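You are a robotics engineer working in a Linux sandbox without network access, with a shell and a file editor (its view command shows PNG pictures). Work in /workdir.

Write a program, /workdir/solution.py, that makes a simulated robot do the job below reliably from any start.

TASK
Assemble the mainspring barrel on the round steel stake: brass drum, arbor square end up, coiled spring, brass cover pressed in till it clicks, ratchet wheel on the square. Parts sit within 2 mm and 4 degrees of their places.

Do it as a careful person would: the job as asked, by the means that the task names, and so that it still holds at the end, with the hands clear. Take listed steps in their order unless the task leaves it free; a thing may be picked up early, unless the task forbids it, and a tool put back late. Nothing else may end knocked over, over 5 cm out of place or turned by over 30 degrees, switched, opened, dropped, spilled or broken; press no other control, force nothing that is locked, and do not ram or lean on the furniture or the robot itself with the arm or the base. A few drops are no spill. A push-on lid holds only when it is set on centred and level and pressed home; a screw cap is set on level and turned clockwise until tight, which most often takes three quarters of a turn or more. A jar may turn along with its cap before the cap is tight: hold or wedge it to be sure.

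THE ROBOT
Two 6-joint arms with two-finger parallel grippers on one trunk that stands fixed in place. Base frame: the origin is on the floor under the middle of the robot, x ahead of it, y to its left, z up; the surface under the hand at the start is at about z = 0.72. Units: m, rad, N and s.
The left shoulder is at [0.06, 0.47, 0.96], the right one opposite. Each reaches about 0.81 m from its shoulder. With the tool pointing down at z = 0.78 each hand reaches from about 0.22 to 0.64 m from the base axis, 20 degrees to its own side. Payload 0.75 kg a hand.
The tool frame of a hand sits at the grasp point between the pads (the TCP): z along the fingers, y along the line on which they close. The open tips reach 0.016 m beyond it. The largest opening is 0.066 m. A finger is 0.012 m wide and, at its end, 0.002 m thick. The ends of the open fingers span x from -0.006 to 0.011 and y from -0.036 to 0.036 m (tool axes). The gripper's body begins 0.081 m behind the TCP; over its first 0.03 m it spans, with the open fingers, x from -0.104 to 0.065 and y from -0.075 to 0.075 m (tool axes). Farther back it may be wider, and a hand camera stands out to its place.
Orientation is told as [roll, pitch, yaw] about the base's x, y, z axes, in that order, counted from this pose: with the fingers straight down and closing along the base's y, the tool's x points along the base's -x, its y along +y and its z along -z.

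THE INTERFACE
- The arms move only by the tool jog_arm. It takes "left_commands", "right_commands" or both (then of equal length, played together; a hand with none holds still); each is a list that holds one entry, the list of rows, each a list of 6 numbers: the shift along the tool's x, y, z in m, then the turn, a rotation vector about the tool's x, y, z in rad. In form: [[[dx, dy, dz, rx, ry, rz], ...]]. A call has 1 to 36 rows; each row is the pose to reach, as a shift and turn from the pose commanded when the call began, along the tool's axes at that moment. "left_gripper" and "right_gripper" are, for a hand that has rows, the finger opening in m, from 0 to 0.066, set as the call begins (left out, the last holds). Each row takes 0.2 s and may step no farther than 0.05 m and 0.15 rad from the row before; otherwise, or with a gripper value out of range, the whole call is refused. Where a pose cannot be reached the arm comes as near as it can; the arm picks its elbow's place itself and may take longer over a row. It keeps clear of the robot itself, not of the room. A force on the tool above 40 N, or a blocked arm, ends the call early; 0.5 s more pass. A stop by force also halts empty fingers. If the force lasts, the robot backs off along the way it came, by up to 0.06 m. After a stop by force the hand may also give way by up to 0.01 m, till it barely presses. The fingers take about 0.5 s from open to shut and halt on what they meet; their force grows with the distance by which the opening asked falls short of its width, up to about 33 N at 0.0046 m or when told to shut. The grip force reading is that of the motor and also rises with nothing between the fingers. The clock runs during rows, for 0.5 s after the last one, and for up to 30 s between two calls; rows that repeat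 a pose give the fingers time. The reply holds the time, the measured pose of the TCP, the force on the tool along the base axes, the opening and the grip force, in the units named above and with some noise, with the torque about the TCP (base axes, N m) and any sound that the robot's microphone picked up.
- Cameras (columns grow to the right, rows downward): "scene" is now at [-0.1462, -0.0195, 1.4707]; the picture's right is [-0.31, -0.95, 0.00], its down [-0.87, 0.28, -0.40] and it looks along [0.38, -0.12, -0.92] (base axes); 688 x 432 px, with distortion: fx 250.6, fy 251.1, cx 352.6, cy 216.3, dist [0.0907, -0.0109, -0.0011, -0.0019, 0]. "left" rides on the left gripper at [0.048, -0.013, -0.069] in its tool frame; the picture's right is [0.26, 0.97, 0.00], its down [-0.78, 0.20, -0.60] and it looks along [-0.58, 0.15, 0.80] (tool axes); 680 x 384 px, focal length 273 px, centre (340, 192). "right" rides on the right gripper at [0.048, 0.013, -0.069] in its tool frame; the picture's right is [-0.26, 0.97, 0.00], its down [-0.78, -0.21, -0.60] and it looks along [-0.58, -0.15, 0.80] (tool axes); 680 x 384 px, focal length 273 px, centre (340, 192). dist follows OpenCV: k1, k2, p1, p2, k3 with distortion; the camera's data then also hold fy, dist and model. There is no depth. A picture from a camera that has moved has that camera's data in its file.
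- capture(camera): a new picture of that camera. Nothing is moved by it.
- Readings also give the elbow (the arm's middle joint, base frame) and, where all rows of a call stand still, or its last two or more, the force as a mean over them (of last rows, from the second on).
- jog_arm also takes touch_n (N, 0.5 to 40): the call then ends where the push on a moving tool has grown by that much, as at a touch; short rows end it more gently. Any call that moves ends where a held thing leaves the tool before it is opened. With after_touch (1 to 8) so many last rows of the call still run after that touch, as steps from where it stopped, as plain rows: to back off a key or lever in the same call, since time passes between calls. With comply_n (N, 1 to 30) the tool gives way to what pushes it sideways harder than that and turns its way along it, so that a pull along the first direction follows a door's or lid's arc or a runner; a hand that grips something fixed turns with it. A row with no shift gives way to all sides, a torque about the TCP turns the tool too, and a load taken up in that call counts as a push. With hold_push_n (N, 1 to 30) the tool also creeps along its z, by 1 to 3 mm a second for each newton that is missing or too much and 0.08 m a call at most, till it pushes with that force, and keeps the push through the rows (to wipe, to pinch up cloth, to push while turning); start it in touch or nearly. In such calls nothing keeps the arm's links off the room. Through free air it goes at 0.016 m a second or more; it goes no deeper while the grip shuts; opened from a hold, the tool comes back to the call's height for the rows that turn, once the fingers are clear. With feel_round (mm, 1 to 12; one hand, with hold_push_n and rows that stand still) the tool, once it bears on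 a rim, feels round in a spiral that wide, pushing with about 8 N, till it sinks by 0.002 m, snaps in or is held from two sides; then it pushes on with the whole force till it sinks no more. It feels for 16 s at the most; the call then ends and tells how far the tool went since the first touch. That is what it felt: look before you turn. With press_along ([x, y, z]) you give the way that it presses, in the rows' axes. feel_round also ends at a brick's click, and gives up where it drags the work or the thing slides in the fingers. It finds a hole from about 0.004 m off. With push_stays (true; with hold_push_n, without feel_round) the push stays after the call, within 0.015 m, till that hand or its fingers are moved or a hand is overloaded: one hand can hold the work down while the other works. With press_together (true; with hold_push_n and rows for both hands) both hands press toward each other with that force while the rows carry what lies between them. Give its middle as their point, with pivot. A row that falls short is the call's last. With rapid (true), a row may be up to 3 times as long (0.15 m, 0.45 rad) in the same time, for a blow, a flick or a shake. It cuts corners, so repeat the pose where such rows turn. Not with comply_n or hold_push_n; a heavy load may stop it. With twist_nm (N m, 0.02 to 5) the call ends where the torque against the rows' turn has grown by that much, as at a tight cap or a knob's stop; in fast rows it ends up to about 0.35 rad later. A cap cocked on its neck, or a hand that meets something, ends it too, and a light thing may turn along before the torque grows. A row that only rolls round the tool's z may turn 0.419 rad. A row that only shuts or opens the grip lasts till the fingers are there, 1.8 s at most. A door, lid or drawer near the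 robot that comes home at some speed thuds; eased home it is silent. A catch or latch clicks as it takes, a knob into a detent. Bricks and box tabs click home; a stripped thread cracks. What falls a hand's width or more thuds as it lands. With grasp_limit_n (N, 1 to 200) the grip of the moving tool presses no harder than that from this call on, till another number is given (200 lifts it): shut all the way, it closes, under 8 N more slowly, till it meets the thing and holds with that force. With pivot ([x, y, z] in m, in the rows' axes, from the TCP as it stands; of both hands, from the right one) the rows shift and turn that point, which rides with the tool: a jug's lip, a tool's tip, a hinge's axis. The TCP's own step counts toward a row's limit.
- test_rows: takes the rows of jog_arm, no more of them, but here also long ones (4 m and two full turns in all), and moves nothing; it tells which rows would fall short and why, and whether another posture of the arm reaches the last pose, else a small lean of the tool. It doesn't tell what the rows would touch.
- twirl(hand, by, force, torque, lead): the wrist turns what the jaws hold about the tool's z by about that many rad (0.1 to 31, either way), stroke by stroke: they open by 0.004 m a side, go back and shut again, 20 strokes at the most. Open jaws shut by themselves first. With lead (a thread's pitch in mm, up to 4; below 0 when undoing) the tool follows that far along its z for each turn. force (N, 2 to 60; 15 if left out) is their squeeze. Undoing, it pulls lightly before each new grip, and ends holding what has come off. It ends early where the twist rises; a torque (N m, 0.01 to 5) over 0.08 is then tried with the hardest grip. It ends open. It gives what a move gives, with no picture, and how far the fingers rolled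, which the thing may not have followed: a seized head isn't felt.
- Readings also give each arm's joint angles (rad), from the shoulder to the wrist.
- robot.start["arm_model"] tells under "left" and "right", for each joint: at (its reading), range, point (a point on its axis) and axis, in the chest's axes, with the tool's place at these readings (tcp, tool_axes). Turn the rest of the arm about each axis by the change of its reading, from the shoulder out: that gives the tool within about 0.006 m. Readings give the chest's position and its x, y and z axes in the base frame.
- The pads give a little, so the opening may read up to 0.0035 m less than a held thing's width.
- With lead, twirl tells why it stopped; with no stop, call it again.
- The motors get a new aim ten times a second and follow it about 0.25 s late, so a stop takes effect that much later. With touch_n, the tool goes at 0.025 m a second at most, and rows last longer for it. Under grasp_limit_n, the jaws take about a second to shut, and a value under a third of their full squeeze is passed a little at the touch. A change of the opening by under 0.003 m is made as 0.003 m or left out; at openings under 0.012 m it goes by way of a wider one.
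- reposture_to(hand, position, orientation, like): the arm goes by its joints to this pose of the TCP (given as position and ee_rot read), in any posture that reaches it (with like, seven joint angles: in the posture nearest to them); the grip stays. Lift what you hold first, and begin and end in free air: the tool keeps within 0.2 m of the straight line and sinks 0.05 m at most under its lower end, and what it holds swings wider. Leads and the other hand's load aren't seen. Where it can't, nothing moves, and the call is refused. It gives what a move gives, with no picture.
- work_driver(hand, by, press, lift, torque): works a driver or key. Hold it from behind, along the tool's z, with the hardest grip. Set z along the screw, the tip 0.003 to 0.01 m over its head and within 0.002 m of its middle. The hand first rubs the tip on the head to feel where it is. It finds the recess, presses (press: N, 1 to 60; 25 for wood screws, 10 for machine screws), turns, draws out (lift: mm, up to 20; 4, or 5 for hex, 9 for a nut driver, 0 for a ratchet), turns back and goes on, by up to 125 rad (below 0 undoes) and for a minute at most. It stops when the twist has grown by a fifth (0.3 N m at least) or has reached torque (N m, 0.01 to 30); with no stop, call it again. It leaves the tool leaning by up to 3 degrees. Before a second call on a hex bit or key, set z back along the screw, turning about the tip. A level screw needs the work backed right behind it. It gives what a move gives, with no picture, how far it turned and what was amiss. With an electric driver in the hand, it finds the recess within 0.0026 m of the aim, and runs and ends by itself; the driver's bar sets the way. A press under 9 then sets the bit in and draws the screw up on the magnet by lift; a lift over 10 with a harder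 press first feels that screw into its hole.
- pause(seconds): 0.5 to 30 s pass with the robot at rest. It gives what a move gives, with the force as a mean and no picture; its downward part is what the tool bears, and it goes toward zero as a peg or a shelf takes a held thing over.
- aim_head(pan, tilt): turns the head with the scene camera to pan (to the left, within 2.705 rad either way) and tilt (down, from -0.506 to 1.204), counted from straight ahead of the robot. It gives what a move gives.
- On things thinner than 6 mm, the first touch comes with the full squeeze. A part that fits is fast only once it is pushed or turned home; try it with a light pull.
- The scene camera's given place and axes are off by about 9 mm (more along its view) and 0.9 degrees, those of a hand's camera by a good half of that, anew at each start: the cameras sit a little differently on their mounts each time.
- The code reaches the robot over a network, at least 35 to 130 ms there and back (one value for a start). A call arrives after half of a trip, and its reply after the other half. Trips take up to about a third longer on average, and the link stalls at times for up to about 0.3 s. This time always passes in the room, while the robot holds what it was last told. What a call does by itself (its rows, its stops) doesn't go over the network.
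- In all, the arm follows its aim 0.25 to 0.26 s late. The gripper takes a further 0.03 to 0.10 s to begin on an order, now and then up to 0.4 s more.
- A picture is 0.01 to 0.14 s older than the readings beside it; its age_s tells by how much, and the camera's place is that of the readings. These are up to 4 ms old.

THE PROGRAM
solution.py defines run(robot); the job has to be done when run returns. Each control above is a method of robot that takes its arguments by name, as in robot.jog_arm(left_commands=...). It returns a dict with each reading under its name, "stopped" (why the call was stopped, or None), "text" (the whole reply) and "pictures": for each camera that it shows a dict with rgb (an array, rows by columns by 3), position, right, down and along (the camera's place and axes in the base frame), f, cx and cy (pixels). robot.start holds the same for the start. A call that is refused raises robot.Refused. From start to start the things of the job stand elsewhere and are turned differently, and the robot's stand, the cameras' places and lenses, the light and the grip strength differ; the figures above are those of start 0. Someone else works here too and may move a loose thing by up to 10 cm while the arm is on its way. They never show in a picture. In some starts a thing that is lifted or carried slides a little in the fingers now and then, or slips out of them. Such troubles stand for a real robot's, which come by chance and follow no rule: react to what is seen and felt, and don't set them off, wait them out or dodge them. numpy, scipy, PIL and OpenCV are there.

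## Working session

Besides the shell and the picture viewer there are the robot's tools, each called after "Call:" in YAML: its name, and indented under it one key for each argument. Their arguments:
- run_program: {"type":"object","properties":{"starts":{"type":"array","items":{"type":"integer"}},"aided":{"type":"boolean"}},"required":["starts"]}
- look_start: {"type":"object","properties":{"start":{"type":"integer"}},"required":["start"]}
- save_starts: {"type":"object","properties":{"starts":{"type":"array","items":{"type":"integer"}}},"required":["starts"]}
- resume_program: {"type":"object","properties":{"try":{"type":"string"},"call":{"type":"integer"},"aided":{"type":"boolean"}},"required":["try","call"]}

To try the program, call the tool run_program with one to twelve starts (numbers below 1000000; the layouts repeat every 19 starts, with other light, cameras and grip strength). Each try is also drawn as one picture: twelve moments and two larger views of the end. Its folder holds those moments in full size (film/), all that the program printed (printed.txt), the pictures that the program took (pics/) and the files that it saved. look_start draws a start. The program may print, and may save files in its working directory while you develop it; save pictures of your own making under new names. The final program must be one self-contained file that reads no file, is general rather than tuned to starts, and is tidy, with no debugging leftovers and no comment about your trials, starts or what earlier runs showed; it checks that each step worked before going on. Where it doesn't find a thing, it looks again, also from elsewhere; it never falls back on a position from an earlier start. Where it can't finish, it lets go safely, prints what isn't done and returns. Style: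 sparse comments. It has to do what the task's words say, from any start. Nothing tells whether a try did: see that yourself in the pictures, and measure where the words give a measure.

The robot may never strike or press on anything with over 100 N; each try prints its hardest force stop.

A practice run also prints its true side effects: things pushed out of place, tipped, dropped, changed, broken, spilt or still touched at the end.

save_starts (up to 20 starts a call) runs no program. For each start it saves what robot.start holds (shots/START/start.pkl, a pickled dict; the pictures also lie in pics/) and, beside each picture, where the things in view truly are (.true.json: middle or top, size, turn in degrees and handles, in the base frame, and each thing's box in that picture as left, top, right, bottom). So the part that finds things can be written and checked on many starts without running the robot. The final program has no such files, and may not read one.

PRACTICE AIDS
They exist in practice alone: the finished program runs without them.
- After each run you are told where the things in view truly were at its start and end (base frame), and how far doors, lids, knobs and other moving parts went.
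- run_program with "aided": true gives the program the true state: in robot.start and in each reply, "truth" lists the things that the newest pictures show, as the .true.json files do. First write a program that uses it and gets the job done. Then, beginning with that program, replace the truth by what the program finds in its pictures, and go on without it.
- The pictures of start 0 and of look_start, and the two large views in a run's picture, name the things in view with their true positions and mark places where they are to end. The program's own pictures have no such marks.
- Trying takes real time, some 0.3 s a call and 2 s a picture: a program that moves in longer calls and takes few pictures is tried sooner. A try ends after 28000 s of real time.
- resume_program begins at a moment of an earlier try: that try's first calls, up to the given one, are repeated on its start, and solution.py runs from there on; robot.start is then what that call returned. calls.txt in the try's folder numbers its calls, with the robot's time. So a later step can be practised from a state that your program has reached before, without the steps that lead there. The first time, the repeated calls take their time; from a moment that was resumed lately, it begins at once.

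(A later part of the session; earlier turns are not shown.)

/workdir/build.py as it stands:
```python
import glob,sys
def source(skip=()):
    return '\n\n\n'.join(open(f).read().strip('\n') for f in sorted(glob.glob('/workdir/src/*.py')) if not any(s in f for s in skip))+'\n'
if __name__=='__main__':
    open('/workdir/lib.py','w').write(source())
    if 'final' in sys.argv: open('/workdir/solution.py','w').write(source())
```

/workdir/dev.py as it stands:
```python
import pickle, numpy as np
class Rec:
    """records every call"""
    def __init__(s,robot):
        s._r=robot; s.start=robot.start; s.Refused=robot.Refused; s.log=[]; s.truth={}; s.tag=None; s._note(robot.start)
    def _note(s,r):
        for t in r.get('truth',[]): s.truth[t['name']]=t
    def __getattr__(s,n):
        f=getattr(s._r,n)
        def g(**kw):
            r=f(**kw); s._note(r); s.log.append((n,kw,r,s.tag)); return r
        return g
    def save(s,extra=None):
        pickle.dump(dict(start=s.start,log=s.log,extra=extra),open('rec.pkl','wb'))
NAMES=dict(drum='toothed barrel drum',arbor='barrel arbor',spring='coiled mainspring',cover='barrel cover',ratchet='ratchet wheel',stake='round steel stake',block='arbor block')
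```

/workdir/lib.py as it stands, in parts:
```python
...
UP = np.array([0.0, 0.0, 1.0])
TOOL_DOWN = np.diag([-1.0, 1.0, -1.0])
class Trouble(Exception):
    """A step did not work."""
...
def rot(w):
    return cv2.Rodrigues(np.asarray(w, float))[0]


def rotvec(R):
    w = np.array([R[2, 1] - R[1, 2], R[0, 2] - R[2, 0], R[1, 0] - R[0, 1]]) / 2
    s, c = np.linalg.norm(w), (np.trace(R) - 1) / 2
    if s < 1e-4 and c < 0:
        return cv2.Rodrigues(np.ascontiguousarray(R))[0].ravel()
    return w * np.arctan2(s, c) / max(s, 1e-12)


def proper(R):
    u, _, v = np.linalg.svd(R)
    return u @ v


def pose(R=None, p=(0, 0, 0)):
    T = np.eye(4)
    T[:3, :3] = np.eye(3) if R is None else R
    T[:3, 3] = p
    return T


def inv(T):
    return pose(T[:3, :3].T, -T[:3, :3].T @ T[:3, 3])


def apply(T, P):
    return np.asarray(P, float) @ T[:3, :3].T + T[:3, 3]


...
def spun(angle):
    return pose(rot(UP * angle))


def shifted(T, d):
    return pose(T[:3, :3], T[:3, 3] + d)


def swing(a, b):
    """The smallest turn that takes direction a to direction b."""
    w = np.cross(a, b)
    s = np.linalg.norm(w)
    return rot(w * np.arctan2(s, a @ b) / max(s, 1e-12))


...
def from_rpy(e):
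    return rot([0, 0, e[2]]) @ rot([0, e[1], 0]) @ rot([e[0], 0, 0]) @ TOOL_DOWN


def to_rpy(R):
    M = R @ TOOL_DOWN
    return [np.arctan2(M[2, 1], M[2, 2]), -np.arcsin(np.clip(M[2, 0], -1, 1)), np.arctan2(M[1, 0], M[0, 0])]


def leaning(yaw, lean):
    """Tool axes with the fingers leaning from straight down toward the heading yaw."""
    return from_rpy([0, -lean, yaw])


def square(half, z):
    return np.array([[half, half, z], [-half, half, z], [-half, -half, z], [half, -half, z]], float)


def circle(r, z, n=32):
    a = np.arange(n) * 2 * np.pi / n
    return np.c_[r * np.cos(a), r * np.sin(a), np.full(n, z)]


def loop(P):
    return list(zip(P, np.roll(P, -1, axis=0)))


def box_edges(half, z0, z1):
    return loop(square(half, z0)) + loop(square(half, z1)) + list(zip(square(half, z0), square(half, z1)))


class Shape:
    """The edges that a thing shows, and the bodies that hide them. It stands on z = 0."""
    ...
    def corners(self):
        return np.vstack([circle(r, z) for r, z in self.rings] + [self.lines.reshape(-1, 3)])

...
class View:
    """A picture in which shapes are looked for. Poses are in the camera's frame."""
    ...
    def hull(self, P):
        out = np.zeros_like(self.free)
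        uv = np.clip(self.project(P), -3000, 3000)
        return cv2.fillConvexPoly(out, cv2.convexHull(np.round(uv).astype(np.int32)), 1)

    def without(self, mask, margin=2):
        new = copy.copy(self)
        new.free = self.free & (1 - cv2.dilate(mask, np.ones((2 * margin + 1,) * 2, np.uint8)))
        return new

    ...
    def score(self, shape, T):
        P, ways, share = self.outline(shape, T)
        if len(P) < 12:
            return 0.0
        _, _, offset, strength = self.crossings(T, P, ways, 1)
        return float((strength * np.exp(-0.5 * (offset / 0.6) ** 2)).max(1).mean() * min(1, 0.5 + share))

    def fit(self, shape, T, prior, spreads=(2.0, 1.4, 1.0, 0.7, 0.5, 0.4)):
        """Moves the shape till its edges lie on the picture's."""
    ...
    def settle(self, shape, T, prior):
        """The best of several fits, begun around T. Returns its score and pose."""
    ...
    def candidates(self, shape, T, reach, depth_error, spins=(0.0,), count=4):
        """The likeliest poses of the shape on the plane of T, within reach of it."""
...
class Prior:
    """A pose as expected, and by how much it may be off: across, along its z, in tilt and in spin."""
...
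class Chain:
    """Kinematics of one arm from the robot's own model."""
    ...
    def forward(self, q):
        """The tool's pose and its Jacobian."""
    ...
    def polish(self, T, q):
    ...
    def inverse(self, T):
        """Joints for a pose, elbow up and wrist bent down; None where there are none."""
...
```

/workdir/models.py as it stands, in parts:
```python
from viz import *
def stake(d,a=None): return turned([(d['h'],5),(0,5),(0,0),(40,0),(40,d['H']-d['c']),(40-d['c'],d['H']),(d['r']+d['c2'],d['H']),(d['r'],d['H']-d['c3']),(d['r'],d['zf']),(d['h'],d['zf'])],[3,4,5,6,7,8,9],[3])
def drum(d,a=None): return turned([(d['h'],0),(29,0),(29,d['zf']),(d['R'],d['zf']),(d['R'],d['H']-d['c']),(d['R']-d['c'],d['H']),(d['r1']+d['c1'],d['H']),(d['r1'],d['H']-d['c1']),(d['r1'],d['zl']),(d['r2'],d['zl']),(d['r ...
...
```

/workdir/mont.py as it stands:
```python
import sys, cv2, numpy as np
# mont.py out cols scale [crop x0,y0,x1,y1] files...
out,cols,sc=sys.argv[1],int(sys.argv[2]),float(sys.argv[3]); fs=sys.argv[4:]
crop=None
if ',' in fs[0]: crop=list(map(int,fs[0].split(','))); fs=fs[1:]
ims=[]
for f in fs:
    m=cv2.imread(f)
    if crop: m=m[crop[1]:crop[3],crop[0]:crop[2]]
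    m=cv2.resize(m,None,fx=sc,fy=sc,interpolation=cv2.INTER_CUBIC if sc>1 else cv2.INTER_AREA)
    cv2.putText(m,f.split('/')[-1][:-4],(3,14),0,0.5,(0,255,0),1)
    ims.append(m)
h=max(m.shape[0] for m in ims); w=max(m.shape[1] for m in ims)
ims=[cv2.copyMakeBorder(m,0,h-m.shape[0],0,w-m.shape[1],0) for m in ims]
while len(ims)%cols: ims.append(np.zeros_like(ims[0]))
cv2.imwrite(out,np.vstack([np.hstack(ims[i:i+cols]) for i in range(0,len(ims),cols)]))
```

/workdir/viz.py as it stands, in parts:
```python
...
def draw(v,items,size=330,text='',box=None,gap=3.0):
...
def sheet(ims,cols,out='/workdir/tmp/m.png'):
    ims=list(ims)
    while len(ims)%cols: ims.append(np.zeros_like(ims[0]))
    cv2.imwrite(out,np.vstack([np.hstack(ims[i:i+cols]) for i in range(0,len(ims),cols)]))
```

View /workdir/tmp/p.png

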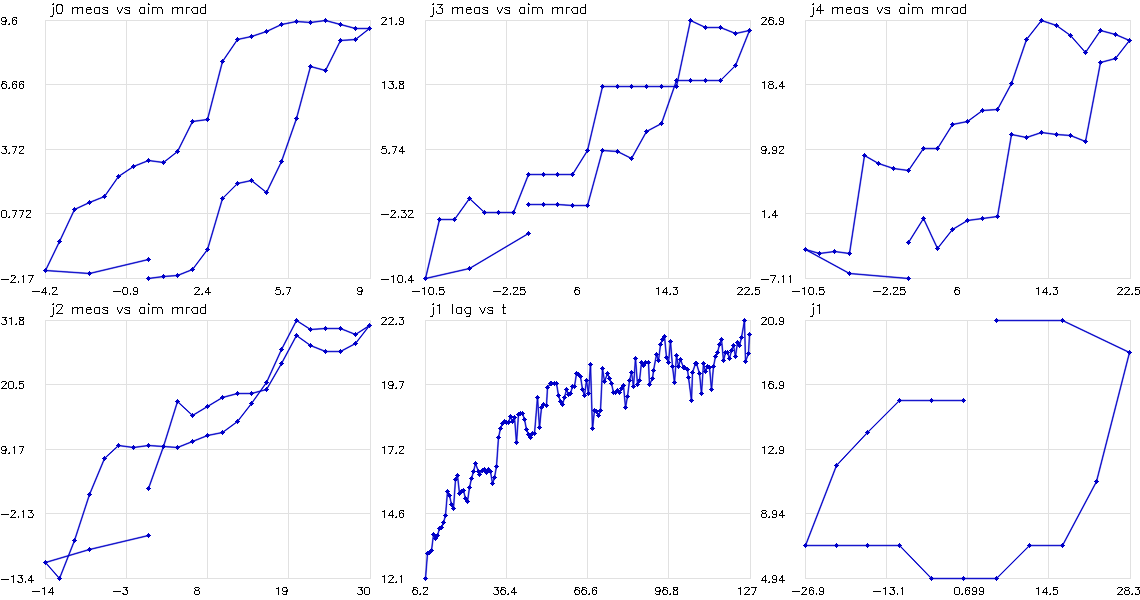

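```bash
cd /workdir; cat > src/b2_parts.py <<'E'
def turned(profile, rings, walls=()):
    """A lathe part. The rings and walls that show are given by their corners in the profile."""
    return Shape([profile[i] for i in rings], [(*profile[i], profile[i + 1][1]) for i in walls], profiles=[profile])


def prism(half, z0, z1):
    edges = loop(square(half, z0)) + loop(square(half, z1)) + list(zip(square(half, z0), square(half, z1)))
    return Shape(lines=edges, boxes=[(half, z0, z1)])


def finger_corners(width, side, back):
    """Near-outer, near-inner and far-inner edge of a finger, so far back from its tip."""
    return np.array([[-4.9 - 0.21 * back, side * (width / 2 + 1.85 + 0.42 * back), back],
                     [-4.9 - 0.30 * back, side * (width / 2 + 0.094 * back), back],
                     [4.9 + 0.35 * back, side * (width / 2 + 0.094 * back), back]])


def finger_tips(width):
    lines = []
    for side in (-1, 1):
        tip, near, far = (finger_corners(width, side, back) for back in (0, 1, 22))
        lines += [(near[0], far[0]), (near[2], far[2]), (tip[1] + [1, 0, 0], tip[2] - [1, 0, 0])]
    return Shape(lines=lines)


SAW = np.stack([circle(14.5, 3, 24), apply(spun(0.267), circle(17.4, 3, 24))], 1).reshape(-1, 3)
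SHAPES = {
    "stake": turned([(4.4, 5), (0, 5), (0, 0), (40, 0), (40, 28.8), (39, 29.8), (31.6, 29.8), (30.45, 28.8), (30.45, 26), (4.4, 26)],
                    range(3, 10), [3]),
    "drum": turned([(4.3, 0), (29, 0), (29, 4.7), (26.3, 4.7), (26.3, 23.2), (23.9, 23.2), (23.9, 20), (22, 20), (22, 3.8), (4.8, 3.8)],
                   range(3, 10), [3]),
    "arbor": turned([(0, 0), (4, 0), (4, 12), (7, 12), (7, 26.5), (5.5, 28.5), (4, 28.5), (4, 39.3), (0, 39.3)], range(1, 8), [1, 3, 6])
    + prism(2.65, 39.3, 57),
    "spring": turned([(9.2, 0), (20.2, 0), (20.2, 15), (9.2, 15)], range(4), [1]),
    "cover": turned([(4.05, 0), (23.3, 0), (23.3, 2.6), (8.95, 2.6), (7.9, 3.65), (7.9, 10.7), (4.05, 10.7)], range(1, 7), [4]),
    "ratchet": turned([(0, 0), (14.3, 0), (14.3, 3), (7.5, 3), (7.5, 11), (0, 11)], [3, 4], [3]) + Shape(lines=loop(SAW) + loop(square(2.9, 11))),
    "block": prism(30, 0, 22),
}
E
python3 - <<'E'
s=open('/workdir/src/b1_shape.py').read()
s=s.replace('''def box_edges(half, z0, z1):
    return loop(square(half, z0)) + loop(square(half, z1)) + list(zip(square(half, z0), square(half, z1)))


''','')
open('/workdir/src/b1_shape.py','w').write(s)
s=open('/workdir/models.py').read()
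s=s.replace("def stake(","def box_edges(half, z0, z1): return loop(square(half, z0)) + loop(square(half, z1)) + list(zip(square(half, z0), square(half, z1)))\ndef stake(",1)
open('/workdir/models.py','w').write(s)
E
cat > src/d_arm.py <<'E'
TIPS = pose(TOOL_DOWN, (2.2, 0, 16))


class Arm:
    """One arm, steered by its joints. Its frame lies between the finger tips, z up along the hand, x away from the camera."""

    def __init__(self, robot, side):
        self.robot, self.side = robot, side
        self.chain = Chain(robot.start, side)
        self.sag = np.eye(4)
        self.lag = 0.001 * np.array([[-2.5, 3, -1, -3, -3, -4], [2.5, 35, 14, 3, 4, 4]])
        self.read(robot.start)
        self.aim = self.q.copy()

    def read(self, reply):
        self.reply = reply
        self.tool = pose(from_rpy(reply[self.side + "_ee_rot"]), 1000 * np.array(reply[self.side + "_position"]))
        self.q = self.chain.polish(self.tool, np.array(reply[self.side + "_joint angles"])[Chain.JOINTS])
        self.width = 1000 * reply[self.side + "_gripper_width"]

    @property
    def frame(self):
        return self.tool @ TIPS @ self.sag

    def tool_for(self, frame):
        return frame @ inv(TIPS @ self.sag)

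    def send(self, aims, grip=None, **options):
        back = inv(self.chain.forward(self.aim)[0])
        steps = [back @ self.chain.forward(q)[0] for q in aims]
        options[self.side + "_commands"] = [[np.r_[S[:3, 3] / 1000, rotvec(S[:3, :3])].tolist() for S in steps]]
        if grip is not None:
            options[self.side + "_gripper"] = float(np.clip(grip, 0, 66)) / 1000
        reply = self.robot.jog_arm(**options)
        self.read(reply)
        self.aim = np.array(aims[-1])
        if reply["stopped"] or "out of reach" in reply["text"]:
            print("SHORT", reply["stopped"], [l for l in reply["text"].split("\n") if "reach" in l])
            self.resync()
        return reply

    def resync(self):
        T = shifted(self.tool, 15 * UP)
        self.read(self.robot.reposture_to(hand=self.side, position=(T[:3, 3] / 1000).tolist(), orientation=to_rpy(T[:3, :3])))
        self.aim = self.chain.polish(T, self.q)

    def set_grip(self, width, rows=4, **options):
        return self.send([self.aim] * rows, width, **options)

    def line(self, frame, step):
        """Joints along the straight way to a pose."""
        start, goal = self.tool @ TIPS, self.tool_for(frame) @ TIPS
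        shift, turn = goal[:3, 3] - start[:3, 3], rotvec(goal[:3, :3] @ start[:3, :3].T)
        count = int(np.ceil(max(np.linalg.norm(shift) / step, np.linalg.norm(turn) / 0.06, 0.1)))
        path = [self.q]
        for s in np.arange(1, count + 1) / count:
            path.append(self.chain.polish(pose(rot(turn * s) @ start[:3, :3], start[:3, 3] + shift * s) @ inv(TIPS), path[-1]))
        return path[1:]

    def follow(self, path, grip=None, learn=True, rest=1, **options):
        """Takes the joints along a path, aiming ahead of each by what its friction holds back."""
        anchor, aim, way, aims = self.q, self.aim, np.zeros(6), []
        for q in path:
            moves = np.abs(q - anchor) > [0.0004, 0.002, 0.001, 0.0015, 0.0015, 0.005]
            way = np.where(moves, np.sign(q - anchor), way)
            anchor = np.where(moves, q, anchor)
            aim = np.where(way == 0, aim, q - np.where(way > 0, *self.lag))
            aims.append(aim)
        aims += [aim] * rest
        for i in range(0, len(aims), 36):
            reply = self.send(aims[i:i + 36], grip, **options)
        if learn:
            for row, used in zip(self.lag, (way > 0, way < 0)):
                row += used * 0.5 * (self.q - self.aim - row)
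        return reply

    def glide(self, frame, step=12.0, **options):
        return self.follow(self.line(frame, step), **options)

    def travel(self, frame, grip=None):
        """Swings to a pose by the joints, never lower than the way's ends."""
        goal = self.chain.inverse(self.tool_for(frame))
        if goal is None:
            raise Trouble("a pose is out of reach")
        floor = min(self.frame[2, 3], frame[2, 3])
        path, last = [], self.tool
        fine = int(np.abs(goal - self.q).max() / 0.015) + 2
        for i in range(1, fine + 1):
            q = self.q + (goal - self.q) * i / fine
            T = self.chain.forward(q)[0]
            T = shifted(T, UP * max(0.0, floor - (T @ TIPS)[2, 3]))
            gentle = min(1.0, 0.4 + 0.3 * len(path), 0.3 + 0.06 * (fine - i))
            if i == fine or np.linalg.norm(T[:3, 3] - last[:3, 3]) > 18 * gentle \
                    or np.linalg.norm(rotvec(T[:3, :3].T @ last[:3, :3])) > 0.085 * gentle:
                path.append(self.chain.polish(T, q))
                last = T
        self.follow(path, grip)
E
cat > src/e_hand.py <<'E'
class Hand(Arm):
    """An arm with its camera."""

    def __init__(self, robot, side):
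        super().__init__(robot, side)
        picture = robot.start["pictures"][side]
        camera = pose(proper(np.c_[picture["right"], picture["down"], picture["along"]]), 1000 * np.array(picture["position"]))
        self.nominal = self.tips = inv(camera) @ self.tool @ TIPS

    @property
    def camera(self):
        return self.frame @ inv(self.tips)

    def picture(self):
        return View(self.robot.capture(camera=self.side)["pictures"][self.side])

    def calibrate(self, shots):
        """Finds where the finger tips are in the camera's frame, from pictures and their openings."""
        prior = Prior(self.nominal, 8, 8, 0.006, 0.006)
        shots = [(view, finger_tips(width)) for view, width in shots]
        tries = [view.fit(shape, T, prior, (4, 3, 2, 1.4, 1, 0.7, 0.5, 0.4))
                 for view, shape in shots for T in view.candidates(shape, self.nominal, 22, 14, count=2)]
        scores = [np.mean([view.score(shape, T) for view, shape in shots]) for T in tries]
        if scores:
            self.tips = tries[int(np.argmax(scores))]
        return max(scores, default=0.0)

    def clear_of_fingers(self, view, width):
        for side in (-1, 1):
            view = view.without(view.hull(apply(self.tips, np.vstack([finger_corners(width, side, back) for back in (0, 62)]))))
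        return view

    def look(self):
        return self.clear_of_fingers(self.picture(), self.width)

    def level(self, T):
        """Takes the z of a pose in the camera's frame as the true vertical."""
        up = (inv(self.tips) @ T)[:3, 2]
        self.sag = self.sag @ pose(swing(up, self.frame[2, :3]))
E
python3 build.py
cat > exp.py <<'E'
# experiment helpers
import sys; sys.path.insert(0,'/workdir')
from lib import *
from dev import *
from viz import draw,sheet
np.set_printoptions(precision=2,suppress=True,linewidth=170)
LEAN=-0.45
def extra(r): return [l for l in r['text'].split('\n') if not l.startswith(('time_s','left_','right_','chest','head','left joints','right joints'))]
def strain(q):
    if q is None: return 1e9
    return (max(0,.9-q[2])*6)**2+(max(0,.8-q[4])*4)**2+(max(0,abs(q[5])-2.6)*4)**2+(max(0,abs(q[3])-1.0)*2)**2+(max(0,.25-abs(q[3]))*2)**2+(max(0,q[4]-1.9)*5)**2
def plan(h,p,zs,yaws=None,avoid=()):
    best=(1e8,None)
    for yaw in (np.arange(48)*np.pi/24 if yaws is None else yaws):
        R=leaning(yaw,LEAN)@TOOL_DOWN
        qs=[h.chain.inverse(h.tool_for(pose(R,[p[0],p[1],z]))) for z in zs]
        c=max(strain(q) for q in qs)
        if c<1e8 and np.ptp(np.array(qs),axis=0).max()>2: continue
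        body=np.array(p[:2])+130*np.array([np.cos(yaw),np.sin(yaw)])
        for a in avoid: c+=max(0,130-np.linalg.norm(body-a[:2]))*.1
        if c<best[0]: best=(c,R,yaw,qs[0])
    print('plan',best[0].__round__(2),best[2:] )
    return best[1]
def truepos(robot,n):
    t=robot.truth[NAMES[n]]; return pose(rot(UP*np.radians(t['yaw'])),[1000*t['centre'][0],1000*t['centre'][1],1000*t['foot_top_z'][0]])
def setup(robot):
    H={s:Hand(robot,s) for s in ('left','right')}
    for s,h in H.items():
        sg=1 if s=='left' else -1
        shots=[(View(robot.start['pictures'][s]),h.width)]
        h.resync(); h.travel(pose(leaning(0,-.3)@TOOL_DOWN,[400,sg*520,1000]),grip=40); shots.append((h.picture(),h.width))
        h.set_grip(66); shots.append((h.picture(),h.width))
        print('cal',h.calibrate(shots),(inv(h.nominal)@h.tips)[:3,3])
    return H
IMS=[]
def see(h,shape,W,reach,view=None,level=True,tilt=.05,depth=6,spin=1e-4,tag='',spins=(0.,)):
    v=view or h.look(); T0=inv(h.camera)@W; mid=shape.corners()[:,2].mean()
    C=v.candidates(shape,T0,reach,depth,spins=spins,count=2 if reach<15 else 4)+[T0]
    sc,T=max((v.settle(shape,c,Prior(c,8,depth,tilt,spin,mid)) for c in C),key=lambda r:r[0])
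    IMS.append(draw(v,[(shape,T)],300,f'{tag} {sc:.2f}'))
    if level: h.level(T)
    W2=h.camera@T
    print(' see',tag,round(sc,2),'d',W2[:3,3]-W[:3,3],'sag',np.degrees(rotvec(h.sag[:3,:3])),'pos',W2[:3,3])
    return W2,v
E
cat > solution.py <<'E'
import sys; sys.path.insert(0,'/workdir')
from exp import *
def run(robot):
    robot=Rec(robot)
    try: go(robot)
    finally: robot.save(); sheet(IMS,6,'fits.png')
def go(robot):
    H=setup(robot); h=H['left']
    S=truepos(robot,'stake'); Rs=plan(h,S[:3,3],(760,830))
    h.travel(pose(Rs,S[:3,3]+UP*110)); S,v=see(h,SHAPES['stake'],S,30,tag='stake')
    # servo precision
    for z in (60,45):
        h.glide(pose(Rs,S[:3,3]+UP*z)); S,v=see(h,SHAPES['stake'],S,6,tag='stake',depth=3)
    rng=np.random.default_rng(0)
    for k in range(5):
        off=np.r_[rng.normal(size=2)*2,45-k*0]
        for i in range(4):
            q0=h.q.copy(); path=h.line(pose(Rs,S[:3,3]+off),4); h.follow(path); e0=h.frame[:3,3]-S[:3,3]-off
            print('   want',1000*(path[-1]-q0),'got',1000*(h.q-q0))
            S,v=see(h,SHAPES['stake'],S,4,tag='stake',depth=2); IMS.pop(); print('ERR read',e0,'seen',h.frame[:3,3]-S[:3,3]-off)
    print(1000*h.lag)
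    h.glide(pose(Rs,S[:3,3]+UP*110))
    W=truepos(robot,'drum'); R=plan(h,W[:3,3],(735,830),avoid=[truepos(robot,'arbor')[:3,3]])
    h.travel(pose(R,W[:3,3]+UP*110)); W,v=see(h,SHAPES['drum'],W,100,tag='drum')
    for z in (60,33,13,13):
        h.glide(pose(R,W[:3,3]+UP*z)); W,v=see(h,SHAPES['drum'],W,6,tag='drum',depth=3); print('ERR',h.frame[:3,3]-W[:3,3]-UP*z)
    r=h.set_grip(0,6); print('width',h.width,r['left_finger_force'],extra(r))
    W,v=see(h,SHAPES['drum'],W,4,tag='held',depth=2,level=False,view=h.clear_of_fingers(h.picture(),h.width))
    G=inv(h.frame)@W; print('held',inv(G)[:3,3],np.degrees(G[:3,2]))
    h.glide(shifted(h.frame,UP*100))
    W,v=see(h,SHAPES['drum'],h.frame@G,4,tag='held',depth=2,level=False); G=inv(h.frame)@W; print('held',inv(G)[:3,3],np.degrees(G[:3,2]))
    h.travel(pose(Rs,S[:3,3]+UP*110))
    for z in (70,45,34,34,28):
        W,v=see(h,SHAPES['drum'],h.frame@G,4,tag='held',depth=2,level=False); G=inv(h.frame)@W; print('held',inv(G)[:3,3],np.degrees(G[:3,2]))
        v=v.without(v.hull(apply(h.tips@G,np.vstack([circle(30,0),circle(30,5),circle(26.5,23)]))))
        S,v=see(h,SHAPES['stake'],S,8,view=v,tag='stake',depth=2,tilt=.02); W=h.frame@G; print('ERR',W[:3,3]-S[:3,3],np.degrees(W[:2,2]))
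        h.glide(pose(swing(W[:3,2],UP)@W[:3,:3],S[:3,3]+UP*z)@inv(G),step=12 if z>30 else 2,learn=z>30)
    for i in range(5):
        r=h.send([h.chain.polish(shifted(h.chain.forward(h.aim)[0],-4*UP),h.aim)]*4); print('push',(h.frame@G)[:3,3]-S[:3,3],r.get('left_mean force'),r['left_contact_force'],extra(r))
    h.picture(); h.set_grip(66); h.picture(); h.glide(shifted(h.frame,UP*50)); h.picture()
E
```

```text
(no output)
```

Call:
run_program:
  starts: [0,3]
  aided: true

```text
start 0: the program ran to its end; ended at 107 s after 94 calls; force stops 0; side effects: none; picture: runs/009_start0/film.png
truly, at the start (base frame, m): toothed barrel drum middle [0.315, 0.176, 0.731], turned 76.0 degrees; barrel arbor middle [0.405, 0.2, 0.758], turned -85.0 degrees; coiled mainspring middle [0.44, 0.11, 0.727], turned 66.0 degrees; ratchet wheel middle [0.32, -0.096, 0.726], turned 10.0 degrees; barrel cover middle [0.33, -0.326, 0.725], turned 128.0 degrees; arbor block middle [0.405, 0.2, 0.731], turned -85.0 degrees; round steel stake middle [0.42, 0.0, 0.735], turned -90.0 degrees; solder reel middle [0.545, 0.105, 0.732], turned 90.0 degrees; socket switch middle [0.578, -0.016, 0.751], turned to -12.0 degrees (shut -12.0, open 12.0); steel parts tray middle [0.56, 0.225, 0.729], turned 92.0 degrees; soldering iron rest middle [0.67, 0.13, 0.736], turned 90.0 degrees; lighter button middle [0.687, -0.162, 0.725], slid to -0.0 (shut 0.0, open 0.004)
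truly, at the end (base frame, m): toothed barrel drum middle [0.421, -0.001, 0.757], turned -87.0 degrees; barrel arbor middle [0.405, 0.2, 0.758], turned -85.0 degrees; coiled mainspring middle [0.44, 0.11, 0.727], turned 66.0 degrees; ratchet wheel middle [0.32, -0.096, 0.726], turned 10.0 degrees; barrel cover middle [0.33, -0.326, 0.725], turned 128.0 degrees; round steel stake middle [0.421, -0.001, 0.735], turned -90.0 degrees; solder reel middle [0.545, 0.105, 0.732], turned 90.0 degrees; arbor block middle [0.405, 0.2, 0.731], turned -85.0 degrees; steel parts tray middle [0.56, 0.225, 0.729], turned 92.0 degrees; soldering iron rest middle [0.67, 0.13, 0.736], turned 90.0 degrees; tub lid middle [0.538, -0.725, 0.756], turned 90.0 degrees; orange lighter middle [0.723, -0.164, 0.725], turned -174.0 degrees; black screw tub middle [0.538, -0.725, 0.739], turned 90.0 degrees
truly, parts that move: socket switch turns from -12 (shut) to 12 (open) degrees: -12 at the start, -12 to -12 on the way, -12 at the end; lighter button slides from 0 (shut) to 4 (open) mm: -0 at the start, -0 to -0 on the way, -0 at the end
,  1.89, -0.6 ,  0.84, -0.8 ]))
 see drum 0.62 d [5.66 1.16 1.96] sag [ 1.52 -2.28  0.76] pos [320.66 177.16 721.96]
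 see drum 0.74 d [-0.44  1.15 -0.32] sag [ 0.71 -2.    0.36] pos [320.21 178.31 721.64]
ERR [ 3.05 -5.52  3.81]
 see drum 0.74 d [0.38 0.09 0.67] sag [ 0.82 -2.21  0.41] pos [320.6  178.4  722.31]
ERR [-0.85  0.39  1.24]
 see drum 0.71 d [ 0.06  0.14 -0.14] sag [ 0.77 -2.2   0.38] pos [320.65 178.55 722.17]
ERR [-0.09 -4.11  1.51]
 see drum 0.69 d [ 0.23  0.06 -0.09] sag [ 0.69 -2.06  0.34] pos [320.88 178.61 722.08]
ERR [-0.39 -2.12 -0.67]
width 52.400000000000006 33.2 []
 see held 0.69 d [ 0.55 -0.28  0.  ] sag [ 0.69 -2.06  0.34] pos [321.43 178.33 722.08]
held [-1.39  1.02 11.93] [-25.19   0.15  51.46]
 see held 0.65 d [0.   0.01 0.01] sag [ 0.69 -2.06  0.34] pos [322.12 181.33 821.21]
held [-1.36  1.02 11.92] [-25.04   0.23  51.54]
 see held 0.53 d [0.03 0.16 0.2 ] sag [ 0.69 -2.06  0.34] pos [418.71   5.72 810.52]
held [-1.44  0.92 11.7 ] [-25.78  -0.61  51.17]
 see stake 0.0 d [ 0.  0. -0.] sag [ 0.69 -2.06  0.34] pos [420.02   4.   718.57]
ERR [-1.3   1.72 91.94] [ 0.48 -1.63]
 see held 0.53 d [ 0.    0.   -0.05] sag [ 0.69 -2.06  0.34] pos [418.02   6.44 782.27]
held [-1.45  0.91 11.75] [-25.84  -0.66  51.14]
 see stake 0.03 d [ 0.23 -8.67 -0.47] sag [ 0.67 -2.08  0.33] pos [420.24  -4.67 718.1 ]
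ERR [-2.22 11.11 64.17] [ 0.7  -0.61]
 see held 0.5 d [-0.01  0.01 -0.02] sag [ 0.67 -2.08  0.33] pos [422.39  -4.56 761.19]
held [-1.48  0.91 11.77] [-25.9   -0.83  51.1 ]
 see stake 0.52 d [-1.01  9.78  0.66] sag [-0.11 -1.5  -0.06] pos [419.24   5.11 718.76]
ERR [ 3.25 -9.86 42.44] [-0.53  0.89]
 see held 0.53 d [ 0.01 -0.01  0.06] sag [-0.11 -1.5  -0.06] pos [418.46   5.83 748.87]
held [-1.49  0.9  11.71] [-25.92  -0.84  51.09]
 see stake 0.6 d [-0.38 -0.03 -0.68] sag [-0.17 -2.14 -0.1 ] pos [418.85   5.08 718.08]
ERR [-0.31  0.86 30.78] [-0.07 -0.6 ]
 see held 0.53 d [ 0.    0.01 -0.01] sag [-0.17 -2.14 -0.1 ] pos [418.21   6.42 749.72]
held [-1.49  0.9  11.72] [-25.97  -0.84  51.07]
 see stake 0.59 d [0.26 0.03 0.08] sag [-0.27 -2.49 -0.15] pos [419.11   5.1  718.16]
ERR [-0.85  1.37 31.55] [-0.08 -0.61]
push [ 0.69 -1.31 27.88] [-6.47, 5.58, 2.39] [-6.5, 5.0, 2.4] []
push [ 0.85 -2.48 27.34] [-5.21, 4.79, 4.29] [-6.4, 5.5, 4.6] []
push [ 0.92 -2.92 27.06] [-10.64, 10.62, 9.55] [-10.0, 11.0, 9.0] []
push [ 1.15 -3.58 27.02] [-9.77, 11.33, 13.44] [-8.6, 10.8, 13.1] []
push [ 1.9  -4.86 27.19] [-7.24, 9.84, 16.62] [-7.4, 10.6, 17.0] []

start 3: the program ran to its end; ended at 99 s after 92 calls; force stops 0; side effects: none; picture: runs/009_start3/film.png
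truly, at the start (base frame, m): toothed barrel drum middle [0.292, 0.165, 0.731], turned 74.0 degrees; barrel arbor middle [0.341, 0.284, 0.758], turned -65.0 degrees; coiled mainspring middle [0.337, -0.02, 0.727], turned 67.0 degrees; ratchet wheel middle [0.455, -0.07, 0.726], turned 89.0 degrees; barrel cover middle [0.461, -0.194, 0.725], turned 161.0 degrees; round steel stake middle [0.42, 0.1, 0.735], turned -90.0 degrees; arbor block middle [0.341, 0.284, 0.731], turned -65.0 degrees; solder reel middle [0.545, 0.205, 0.732], turned 90.0 degrees; socket switch middle [0.578, 0.084, 0.751], turned to -12.0 degrees (shut -12.0, open 12.0); steel parts tray middle [0.56, 0.325, 0.729], turned 92.0 degrees; lighter button middle [0.687, -0.062, 0.725], slid to -0.0 (shut 0.0, open 0.004); movement cover middle [0.706, -0.257, 0.722], turned 19.0 degrees; soldering iron rest middle [0.67, 0.23, 0.736], turned 90.0 degrees; orange lighter middle [0.723, -0.064, 0.725], turned -174.0 degrees; large plain gear middle [0.739, -0.202, 0.721], turned 90.0 degrees
truly, at the end (base frame, m): toothed barrel drum middle [0.421, 0.1, 0.757], turned 97.0 degrees; barrel arbor middle [0.341, 0.284, 0.758], turned -65.0 degrees; coiled mainspring middle [0.337, -0.02, 0.727], turned 67.0 degrees; ratchet wheel middle [0.455, -0.07, 0.726], turned 89.0 degrees; barrel cover middle [0.461, -0.194, 0.725], turned 161.0 degrees; round steel stake middle [0.42, 0.1, 0.735], turned -90.0 degrees; socket switch middle [0.578, 0.084, 0.751], turned to -12.0 degrees (shut -12.0, open 12.0); solder reel middle [0.545, 0.205, 0.732], turned 90.0 degrees; arbor block middle [0.341, 0.284, 0.731], turned -65.0 degrees; steel parts tray middle [0.56, 0.325, 0.729], turned 92.0 degrees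; soldering iron rest middle [0.67, 0.23, 0.736], turned 90.0 degrees; tub lid middle [0.538, -0.625, 0.756], turned 90.0 degrees; black screw tub middle [0.538, -0.625, 0.739], turned 90.0 degrees; orange lighter middle [0.723, -0.064, 0.725], turned -174.0 degrees; large plain gear middle [0.739, -0.202, 0.721], turned 90.0 degrees; stacked circuit board middle [0.721, -0.68, 0.746], turned 90.0 degrees
truly, parts that move: socket switch turns from -12 (shut) to 12 (open) degrees: -12 at the start, -12 to -12 on the way, -12 at the end; lighter button slides from 0 (shut) to 4 (open) mm: -0 at the start, -0 to -0 on the way, -0 at the end
0.76, 0.72, 1.66, 0.31, 1.13, 0.58]))
 see drum 0.54 d [ 2.    1.58 -0.89] sag [-1.74 -0.31 -0.83] pos [294.   166.58 719.11]
 see drum 0.59 d [-0.14 -0.07  0.32] sag [-2.06 -0.69 -0.98] pos [293.86 166.51 719.43]
ERR [1.07 0.27 0.44]
 see drum 0.6 d [-0.22  0.35  0.09] sag [-1.94 -0.56 -0.93] pos [293.64 166.85 719.53]
ERR [-0.51 -0.56 -0.18]
 see drum 0.59 d [-0.41  0.16 -0.27] sag [-1.55 -0.6  -0.73] pos [293.23 167.02 719.26]
ERR [-0.52  0.13 -0.7 ]
 see drum 0.59 d [0.06 0.16 0.06] sag [-1.5  -0.56 -0.71] pos [293.29 167.18 719.33]
ERR [ 1.35 -0.38  2.71]
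width 52.699999999999996 33.0 []
 see held 0.58 d [0.08 0.   0.2 ] sag [-1.5  -0.56 -0.71] pos [293.37 167.18 719.53]
held [ 0.33 -1.12 15.91] [-24.89  -0.38  51.6 ]
 see held 0.49 d [ 0.06  0.02 -0.  ] sag [-1.5  -0.56 -0.71] pos [294.22 167.53 819.1 ]
held [ 0.34 -1.17 15.9 ] [-25.24  -0.41  51.44]
 see held 0.55 d [ 0.03 -0.05  0.06] sag [-1.5  -0.56 -0.71] pos [418.66 102.53 807.59]
held [ 0.26 -1.12 15.85] [-25.05   0.02  51.53]
 see stake 0.0 d [-0. -0.  0.] sag [-1.5  -0.56 -0.71] pos [420.51 102.22 718.68]
ERR [-1.85  0.31 88.91] [-0.05 -0.32]
 see held 0.56 d [ 0.    0.02 -0.07] sag [-1.5  -0.56 -0.71] pos [419.33 103.98 786.19]
held [ 0.23 -1.14 15.92] [-25.13   0.07  51.49]
 see stake 0.3 d [ 2.34  0.63 -1.07] sag [-1.74 -0.98 -0.82] pos [422.85 102.85 717.61]
ERR [-3.39  1.1  68.57] [-0.2  -0.24]
 see held 0.56 d [ 0.01  0.01 -0.02] sag [-1.74 -0.98 -0.82] pos [422.38 103.4  761.53]
held [ 0.31 -1.19 15.94] [-25.4   -0.16  51.36]
 see stake 0.35 d [-1.01 -0.84  0.79] sag [-2.01 -1.02 -0.95] pos [421.83 102.01 718.41]
ERR [ 0.59  1.32 43.12] [-0.17 -0.15]
 see held 0.58 d [-0.02 -0.02  0.02] sag [-2.01 -1.02 -0.95] pos [422.65 100.71 753.23]
held [ 0.26 -1.22 15.91] [-25.36   0.07  51.38]
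 see stake 0.45 d [-0.18  0.69  0.38] sag [-1.   -1.62 -0.44] pos [421.66 102.69 718.79]
ERR [ 1.02 -1.62 34.43] [-0.59 -0.92]
 see held 0.58 d [0.   0.   0.07] sag [-1.   -1.62 -0.44] pos [420.57 103.51 749.37]
held [ 0.33 -1.15 15.85] [-25.22  -0.22  51.45]
 see stake 0.45 d [-0.98  0.25 -0.35] sag [-0.48 -0.61 -0.19] pos [420.68 102.94 718.43]
ERR [-0.42  0.61 30.96] [ 1.63 -0.54]
push [-0.34 -0.   26.23] [8.85, -5.99, -0.95] [8.6, -5.6, -0.7] []
push [ 0.04 -0.34 26.31] [3.79, -2.11, 0.97] [3.7, -1.7, 0.9] []
push [ 0.72 -0.68 26.49] [2.78, -1.21, 3.13] [2.1, -1.6, 2.5] []
push [ 0.82 -0.66 26.49] [-2.13, 3.53, 4.69] [-2.8, 3.1, 4.5] []
push [ 1.31 -0.93 26.17] [-0.42, 2.78, 8.13] [-1.9, 4.0, 7.0] []
```

```bash
cd /workdir; head -66 runs/009_start0/printed.txt | grep -v ' see' ; sed -n 7,66p runs/009_start0/printed.txt | grep see | cut -c1-100 | head -12;  head -66 runs/009_start3/printed.txt | grep ERR | cut -c1-80; python3 mont.py tmp/m.png 1 0.8 runs/009_start0/fits.png
```

```text
cal 0.8936736100594844 [-0.1  -9.44  2.28]
cal 0.9092334568081242 [-0.38 -3.2   2.17]
plan 0 (np.float64(1.0471975511965976), array([0.76, 1.01, 0.96, 0.49, 1.11, 1.6 ]))
   want [ 3.14 -9.3  11.74 -0.93 -8.21  0.59] got [  3.68   1.01  25.92   0.75 -14.79  -2.55]
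   want [  0.67 -15.24  -4.83  -2.31  -2.72   0.42] got [ 1.34 -2.76 -6.03 -5.57 -0.24  4.47]
   want [ -2.68 -11.9    1.44   8.34  -1.75  -8.01] got [-2.68 -4.61 -4.04  8.39  0.9  -6.15]
   want [ -0.12   5.75 -19.61  -3.51  18.62   9.38] got [ -0.2   10.57 -22.45  -3.69  19.77   6.32]
   want [-1.   -6.89  5.85 -1.5  -5.22  0.6 ] got [-0.64 -2.79  4.58 -0.7  -7.92  8.93]
   want [ -1.1   -7.47   9.44   2.61  -4.37 -13.81] got [ -0.09 -12.39  14.97  -0.    -5.54  -4.79]
   want [ -1.89  10.56 -16.65   2.92  11.85  -5.09] got [  0.52  13.24 -25.26   3.12  15.4   -4.89]
   want [-0.92 -2.69  7.47 -3.85 -4.01  2.61] got [ -0.79   2.26 -11.11  -8.41   6.21   0.89]
   want [  2.22 -18.01  45.38   6.14 -26.6   -3.96] got [  4.79 -19.15  47.47   4.54 -26.06  -0.99]
   want [-3.41 -2.3   5.27  7.02 -6.62 -8.93] got [ -4.45  -2.34   4.99   6.56  -3.56 -10.65]
   want [ 0.65  0.41 -0.83  0.21  0.35  3.  ] got [-0.13  0.94  0.61  0.29 -1.32 -0.88]
   want [  1.15   4.92 -12.52  -2.94  10.3    9.5 ] got [ 2.17 -0.14 -0.87 -0.56  2.75 11.7 ]
   want [ -7.37  11.21 -24.13  -1.57  14.04  -6.48] got [ -8.37  12.12 -26.46  -0.89  18.2   -7.57]
   want [ 3.7   0.86 -3.13 -9.72 -1.16  8.98] got [ 2.1   0.15 -1.43 -9.32  1.02 14.47]
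   want [ 2.2  -0.04 -1.83 -2.56 -1.23 -3.54] got [  0.72   5.13 -14.6   -3.96   7.16   4.32]
   want [  1.78  -7.72  17.71   1.16 -14.09 -10.07] got [  2.41 -10.68  26.35   0.83 -18.93 -15.47]
   want [  7.88   6.11 -12.35   5.88   3.37  11.97] got [ 8.82  7.97 -6.61  6.27  1.73  4.85]
   want [-3.24 -8.58  9.14  8.01 -9.7  -4.04] got [-3.4   0.17 -0.73  7.68 -6.66 11.1 ]
   want [  0.29  -8.57  10.26   0.44  -4.25 -15.61] got [ -0.26  -3.37   3.66   1.5   -2.55 -10.96]
   want [-0.28 -4.38  6.76  2.33 -1.41 -6.78] got [ 0.11 -3.28  3.44  0.03 -0.19  0.02]
 see stake 0.73 d [-0.17 -0.18  0.04] sag [-1.89  0.89 -0.93] pos [419.82   3.91 718.74]
ERR read [-3.88  3.15 -9.99] seen [ -3.71   3.32 -10.03]
 see stake 0.69 d [0.17 0.18 0.03] sag [-1.94  0.63 -0.94] pos [419.99   4.08 718.78]
ERR read [-1.98  2.   -7.16] seen [-2.15  1.83 -7.2 ]
 see stake 0.66 d [ 0.2  -0.32 -0.45] sag [-2.53  0.74 -1.23] pos [420.19   3.77 718.33]
ERR read [-0.32  0.16 -2.62] seen [-0.52  0.47 -2.17]
 see stake 0.68 d [0.   0.02 0.16] sag [-2.32  0.82 -1.13] pos [420.19   3.79 718.49]
ERR read [-0.23  0.27 -1.98] seen [-0.24  0.24 -2.14]
 see stake 0.67 d [-0.02  0.13 -0.16] sag [-2.15  0.67 -1.04] pos [420.17   3.93 718.33]
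ERR read [-0.05 -0.29 -1.95] seen [-0.03 -0.42 -1.79]
 see stake 0.66 d [0.08 0.02 0.05] sag [-2.46  0.62 -1.19] pos [420.26   3.95 718.38]
ERR read [-0.49  0.36  1.  ] seen [-0.58  0.33  0.96]
ERR read [ 1.44 -1.52  0.04] seen [ 1.79 -0.84  0.48]
ERR read [-0.26  1.07 -1.6 ] seen [-0.61  0.47 -1.64]
ERR read [ 0.99  0.67 -0.02] seen [ 1.21  0.82 -0.06]
ERR read [-0.53  0.04 -0.15] seen [-0.67  0.08 -0.3 ]
ERR read [0.18 0.55 0.54] seen [0.17 0.49 0.72]
ERR read [ 2.16 -0.99  2.78] seen [ 2.1  -0.88  2.69]
ERR read [-1.06 -0.99 -0.77] seen [-1.08 -0.92 -0.88]
ERR read [-0.05  0.18 -3.03] seen [ 0.03  0.06 -3.17]
ERR read [-0.01 -0.6  -0.18] seen [-0.18 -0.63  0.04]
ERR read [-0.19 -0.41  0.24] seen [-0.03 -0.44  0.25]
ERR read [ 0.29  0.18 -0.25] seen [ 0.3   0.34 -0.22]
ERR read [ 0.82 -0.5   0.87] seen [ 1.04 -0.62  1.02]
ERR read [-0.24  0.02  0.72] seen [-0.36  0.18  0.53]
ERR read [ 0.15 -0.06 -0.89] seen [ 0.04 -0.17 -0.99]
ERR read [-0.46  0.09 -0.44] seen [-0.35 -0.04 -0.36]
ERR read [-0.43 -0.29  1.14] seen [-0.48 -0.2   1.23]
ERR read [-0.61 -1.09  0.71] seen [-0.72 -1.    0.56]
ERR read [ 3.26 -1.8   2.97] seen [ 3.55 -1.59  3.15]
ERR read [-0.73  1.17 -2.  ] seen [-1.02  0.87 -2.39]
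ERR read [-1.3  -0.06  0.48] seen [-1.27  0.05  0.95]
```

View /workdir/tmp/m.png

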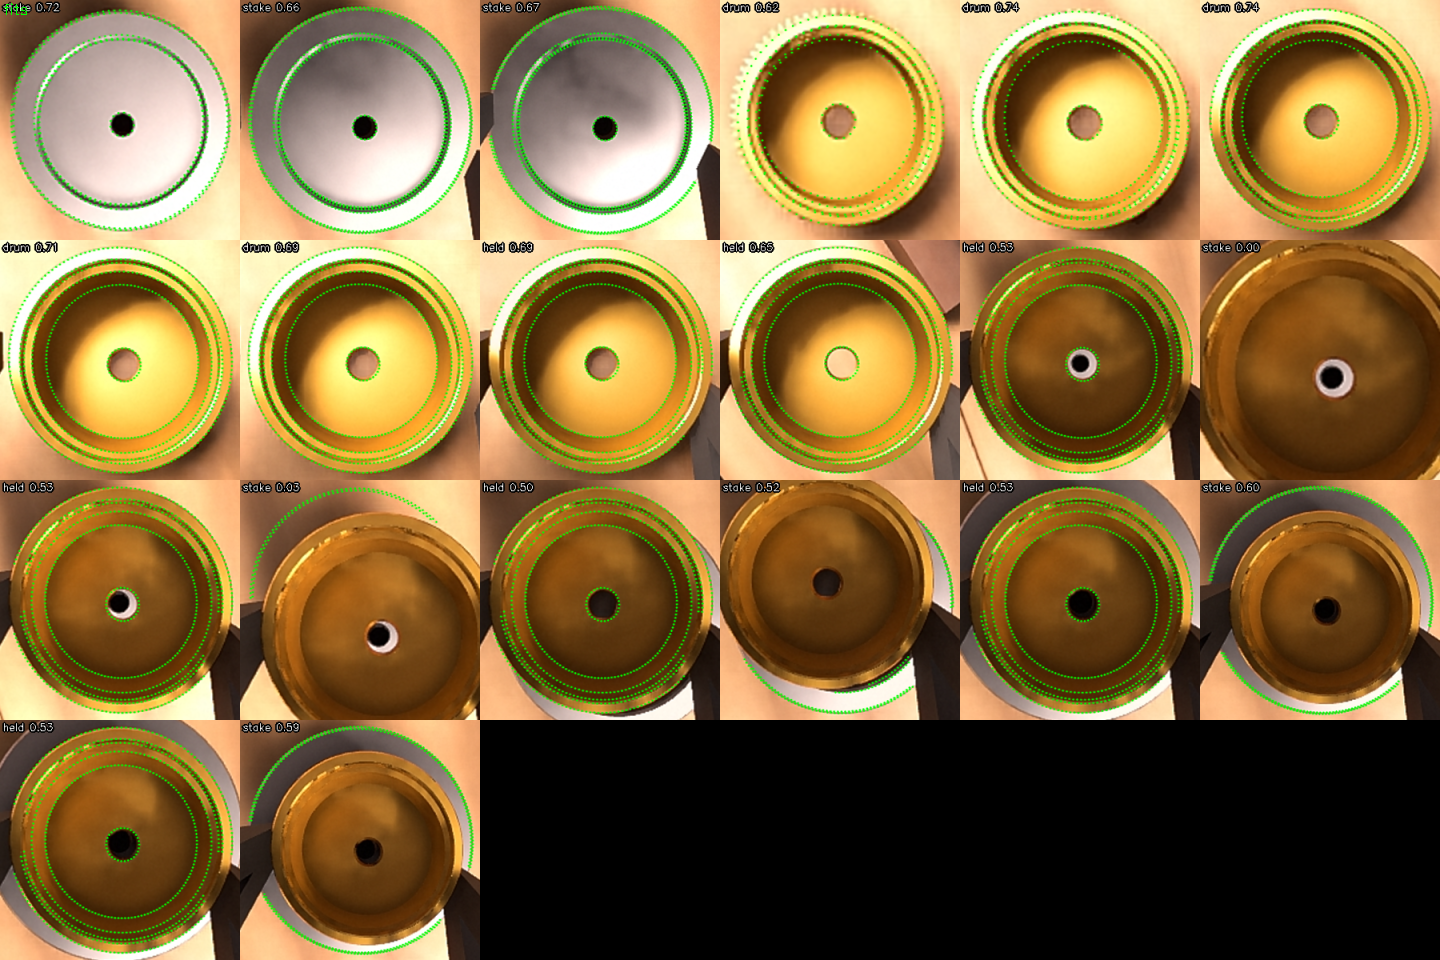

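```bash
cd /workdir; cat > solution.py <<'E'
import sys; sys.path.insert(0,'/workdir')
from exp import *
def run(robot):
    robot=Rec(robot); out=[]
    H=setup(robot); h=H['left']
    S=truepos(robot,'stake'); Rs=plan(h,S[:3,3],(760,830))
    h.travel(pose(Rs,S[:3,3]+UP*110)); h.glide(pose(Rs,S[:3,3]+UP*90))
    q0=h.aim.copy(); amp=np.array([.4,2.2,-2.0,1.,1.,1.])*1e-3
    def rec(tag): out.append((tag,h.aim.copy(),h.q.copy(),h.reply['left_contact_force'],h.reply['left_wrist_torque'],h.reply['time_s'],np.array(h.reply['left_joint angles'])[Chain.JOINTS]))
    seq=list(range(0,20))+(list(range(20,-20,-1))+list(range(-20,20)))*2
    for k in seq: h.send([q0+amp*k]); rec('sweep')
    rng=np.random.default_rng(1)
    for i in range(24):
        a=q0+amp*rng.uniform(-12,12,6); A=np.array([4,30,16,9,9,9])*1e-3
        rows=[a+A*(-1)**(k//2)*(1-k/20) for k in range(20)]+[a]
        h.send(rows); rec('dither')
    for i in range(12): h.read(robot.pause(seconds=0.5)); rec('pause')
    robot.save(out)
E
```

```text
(no output)
```

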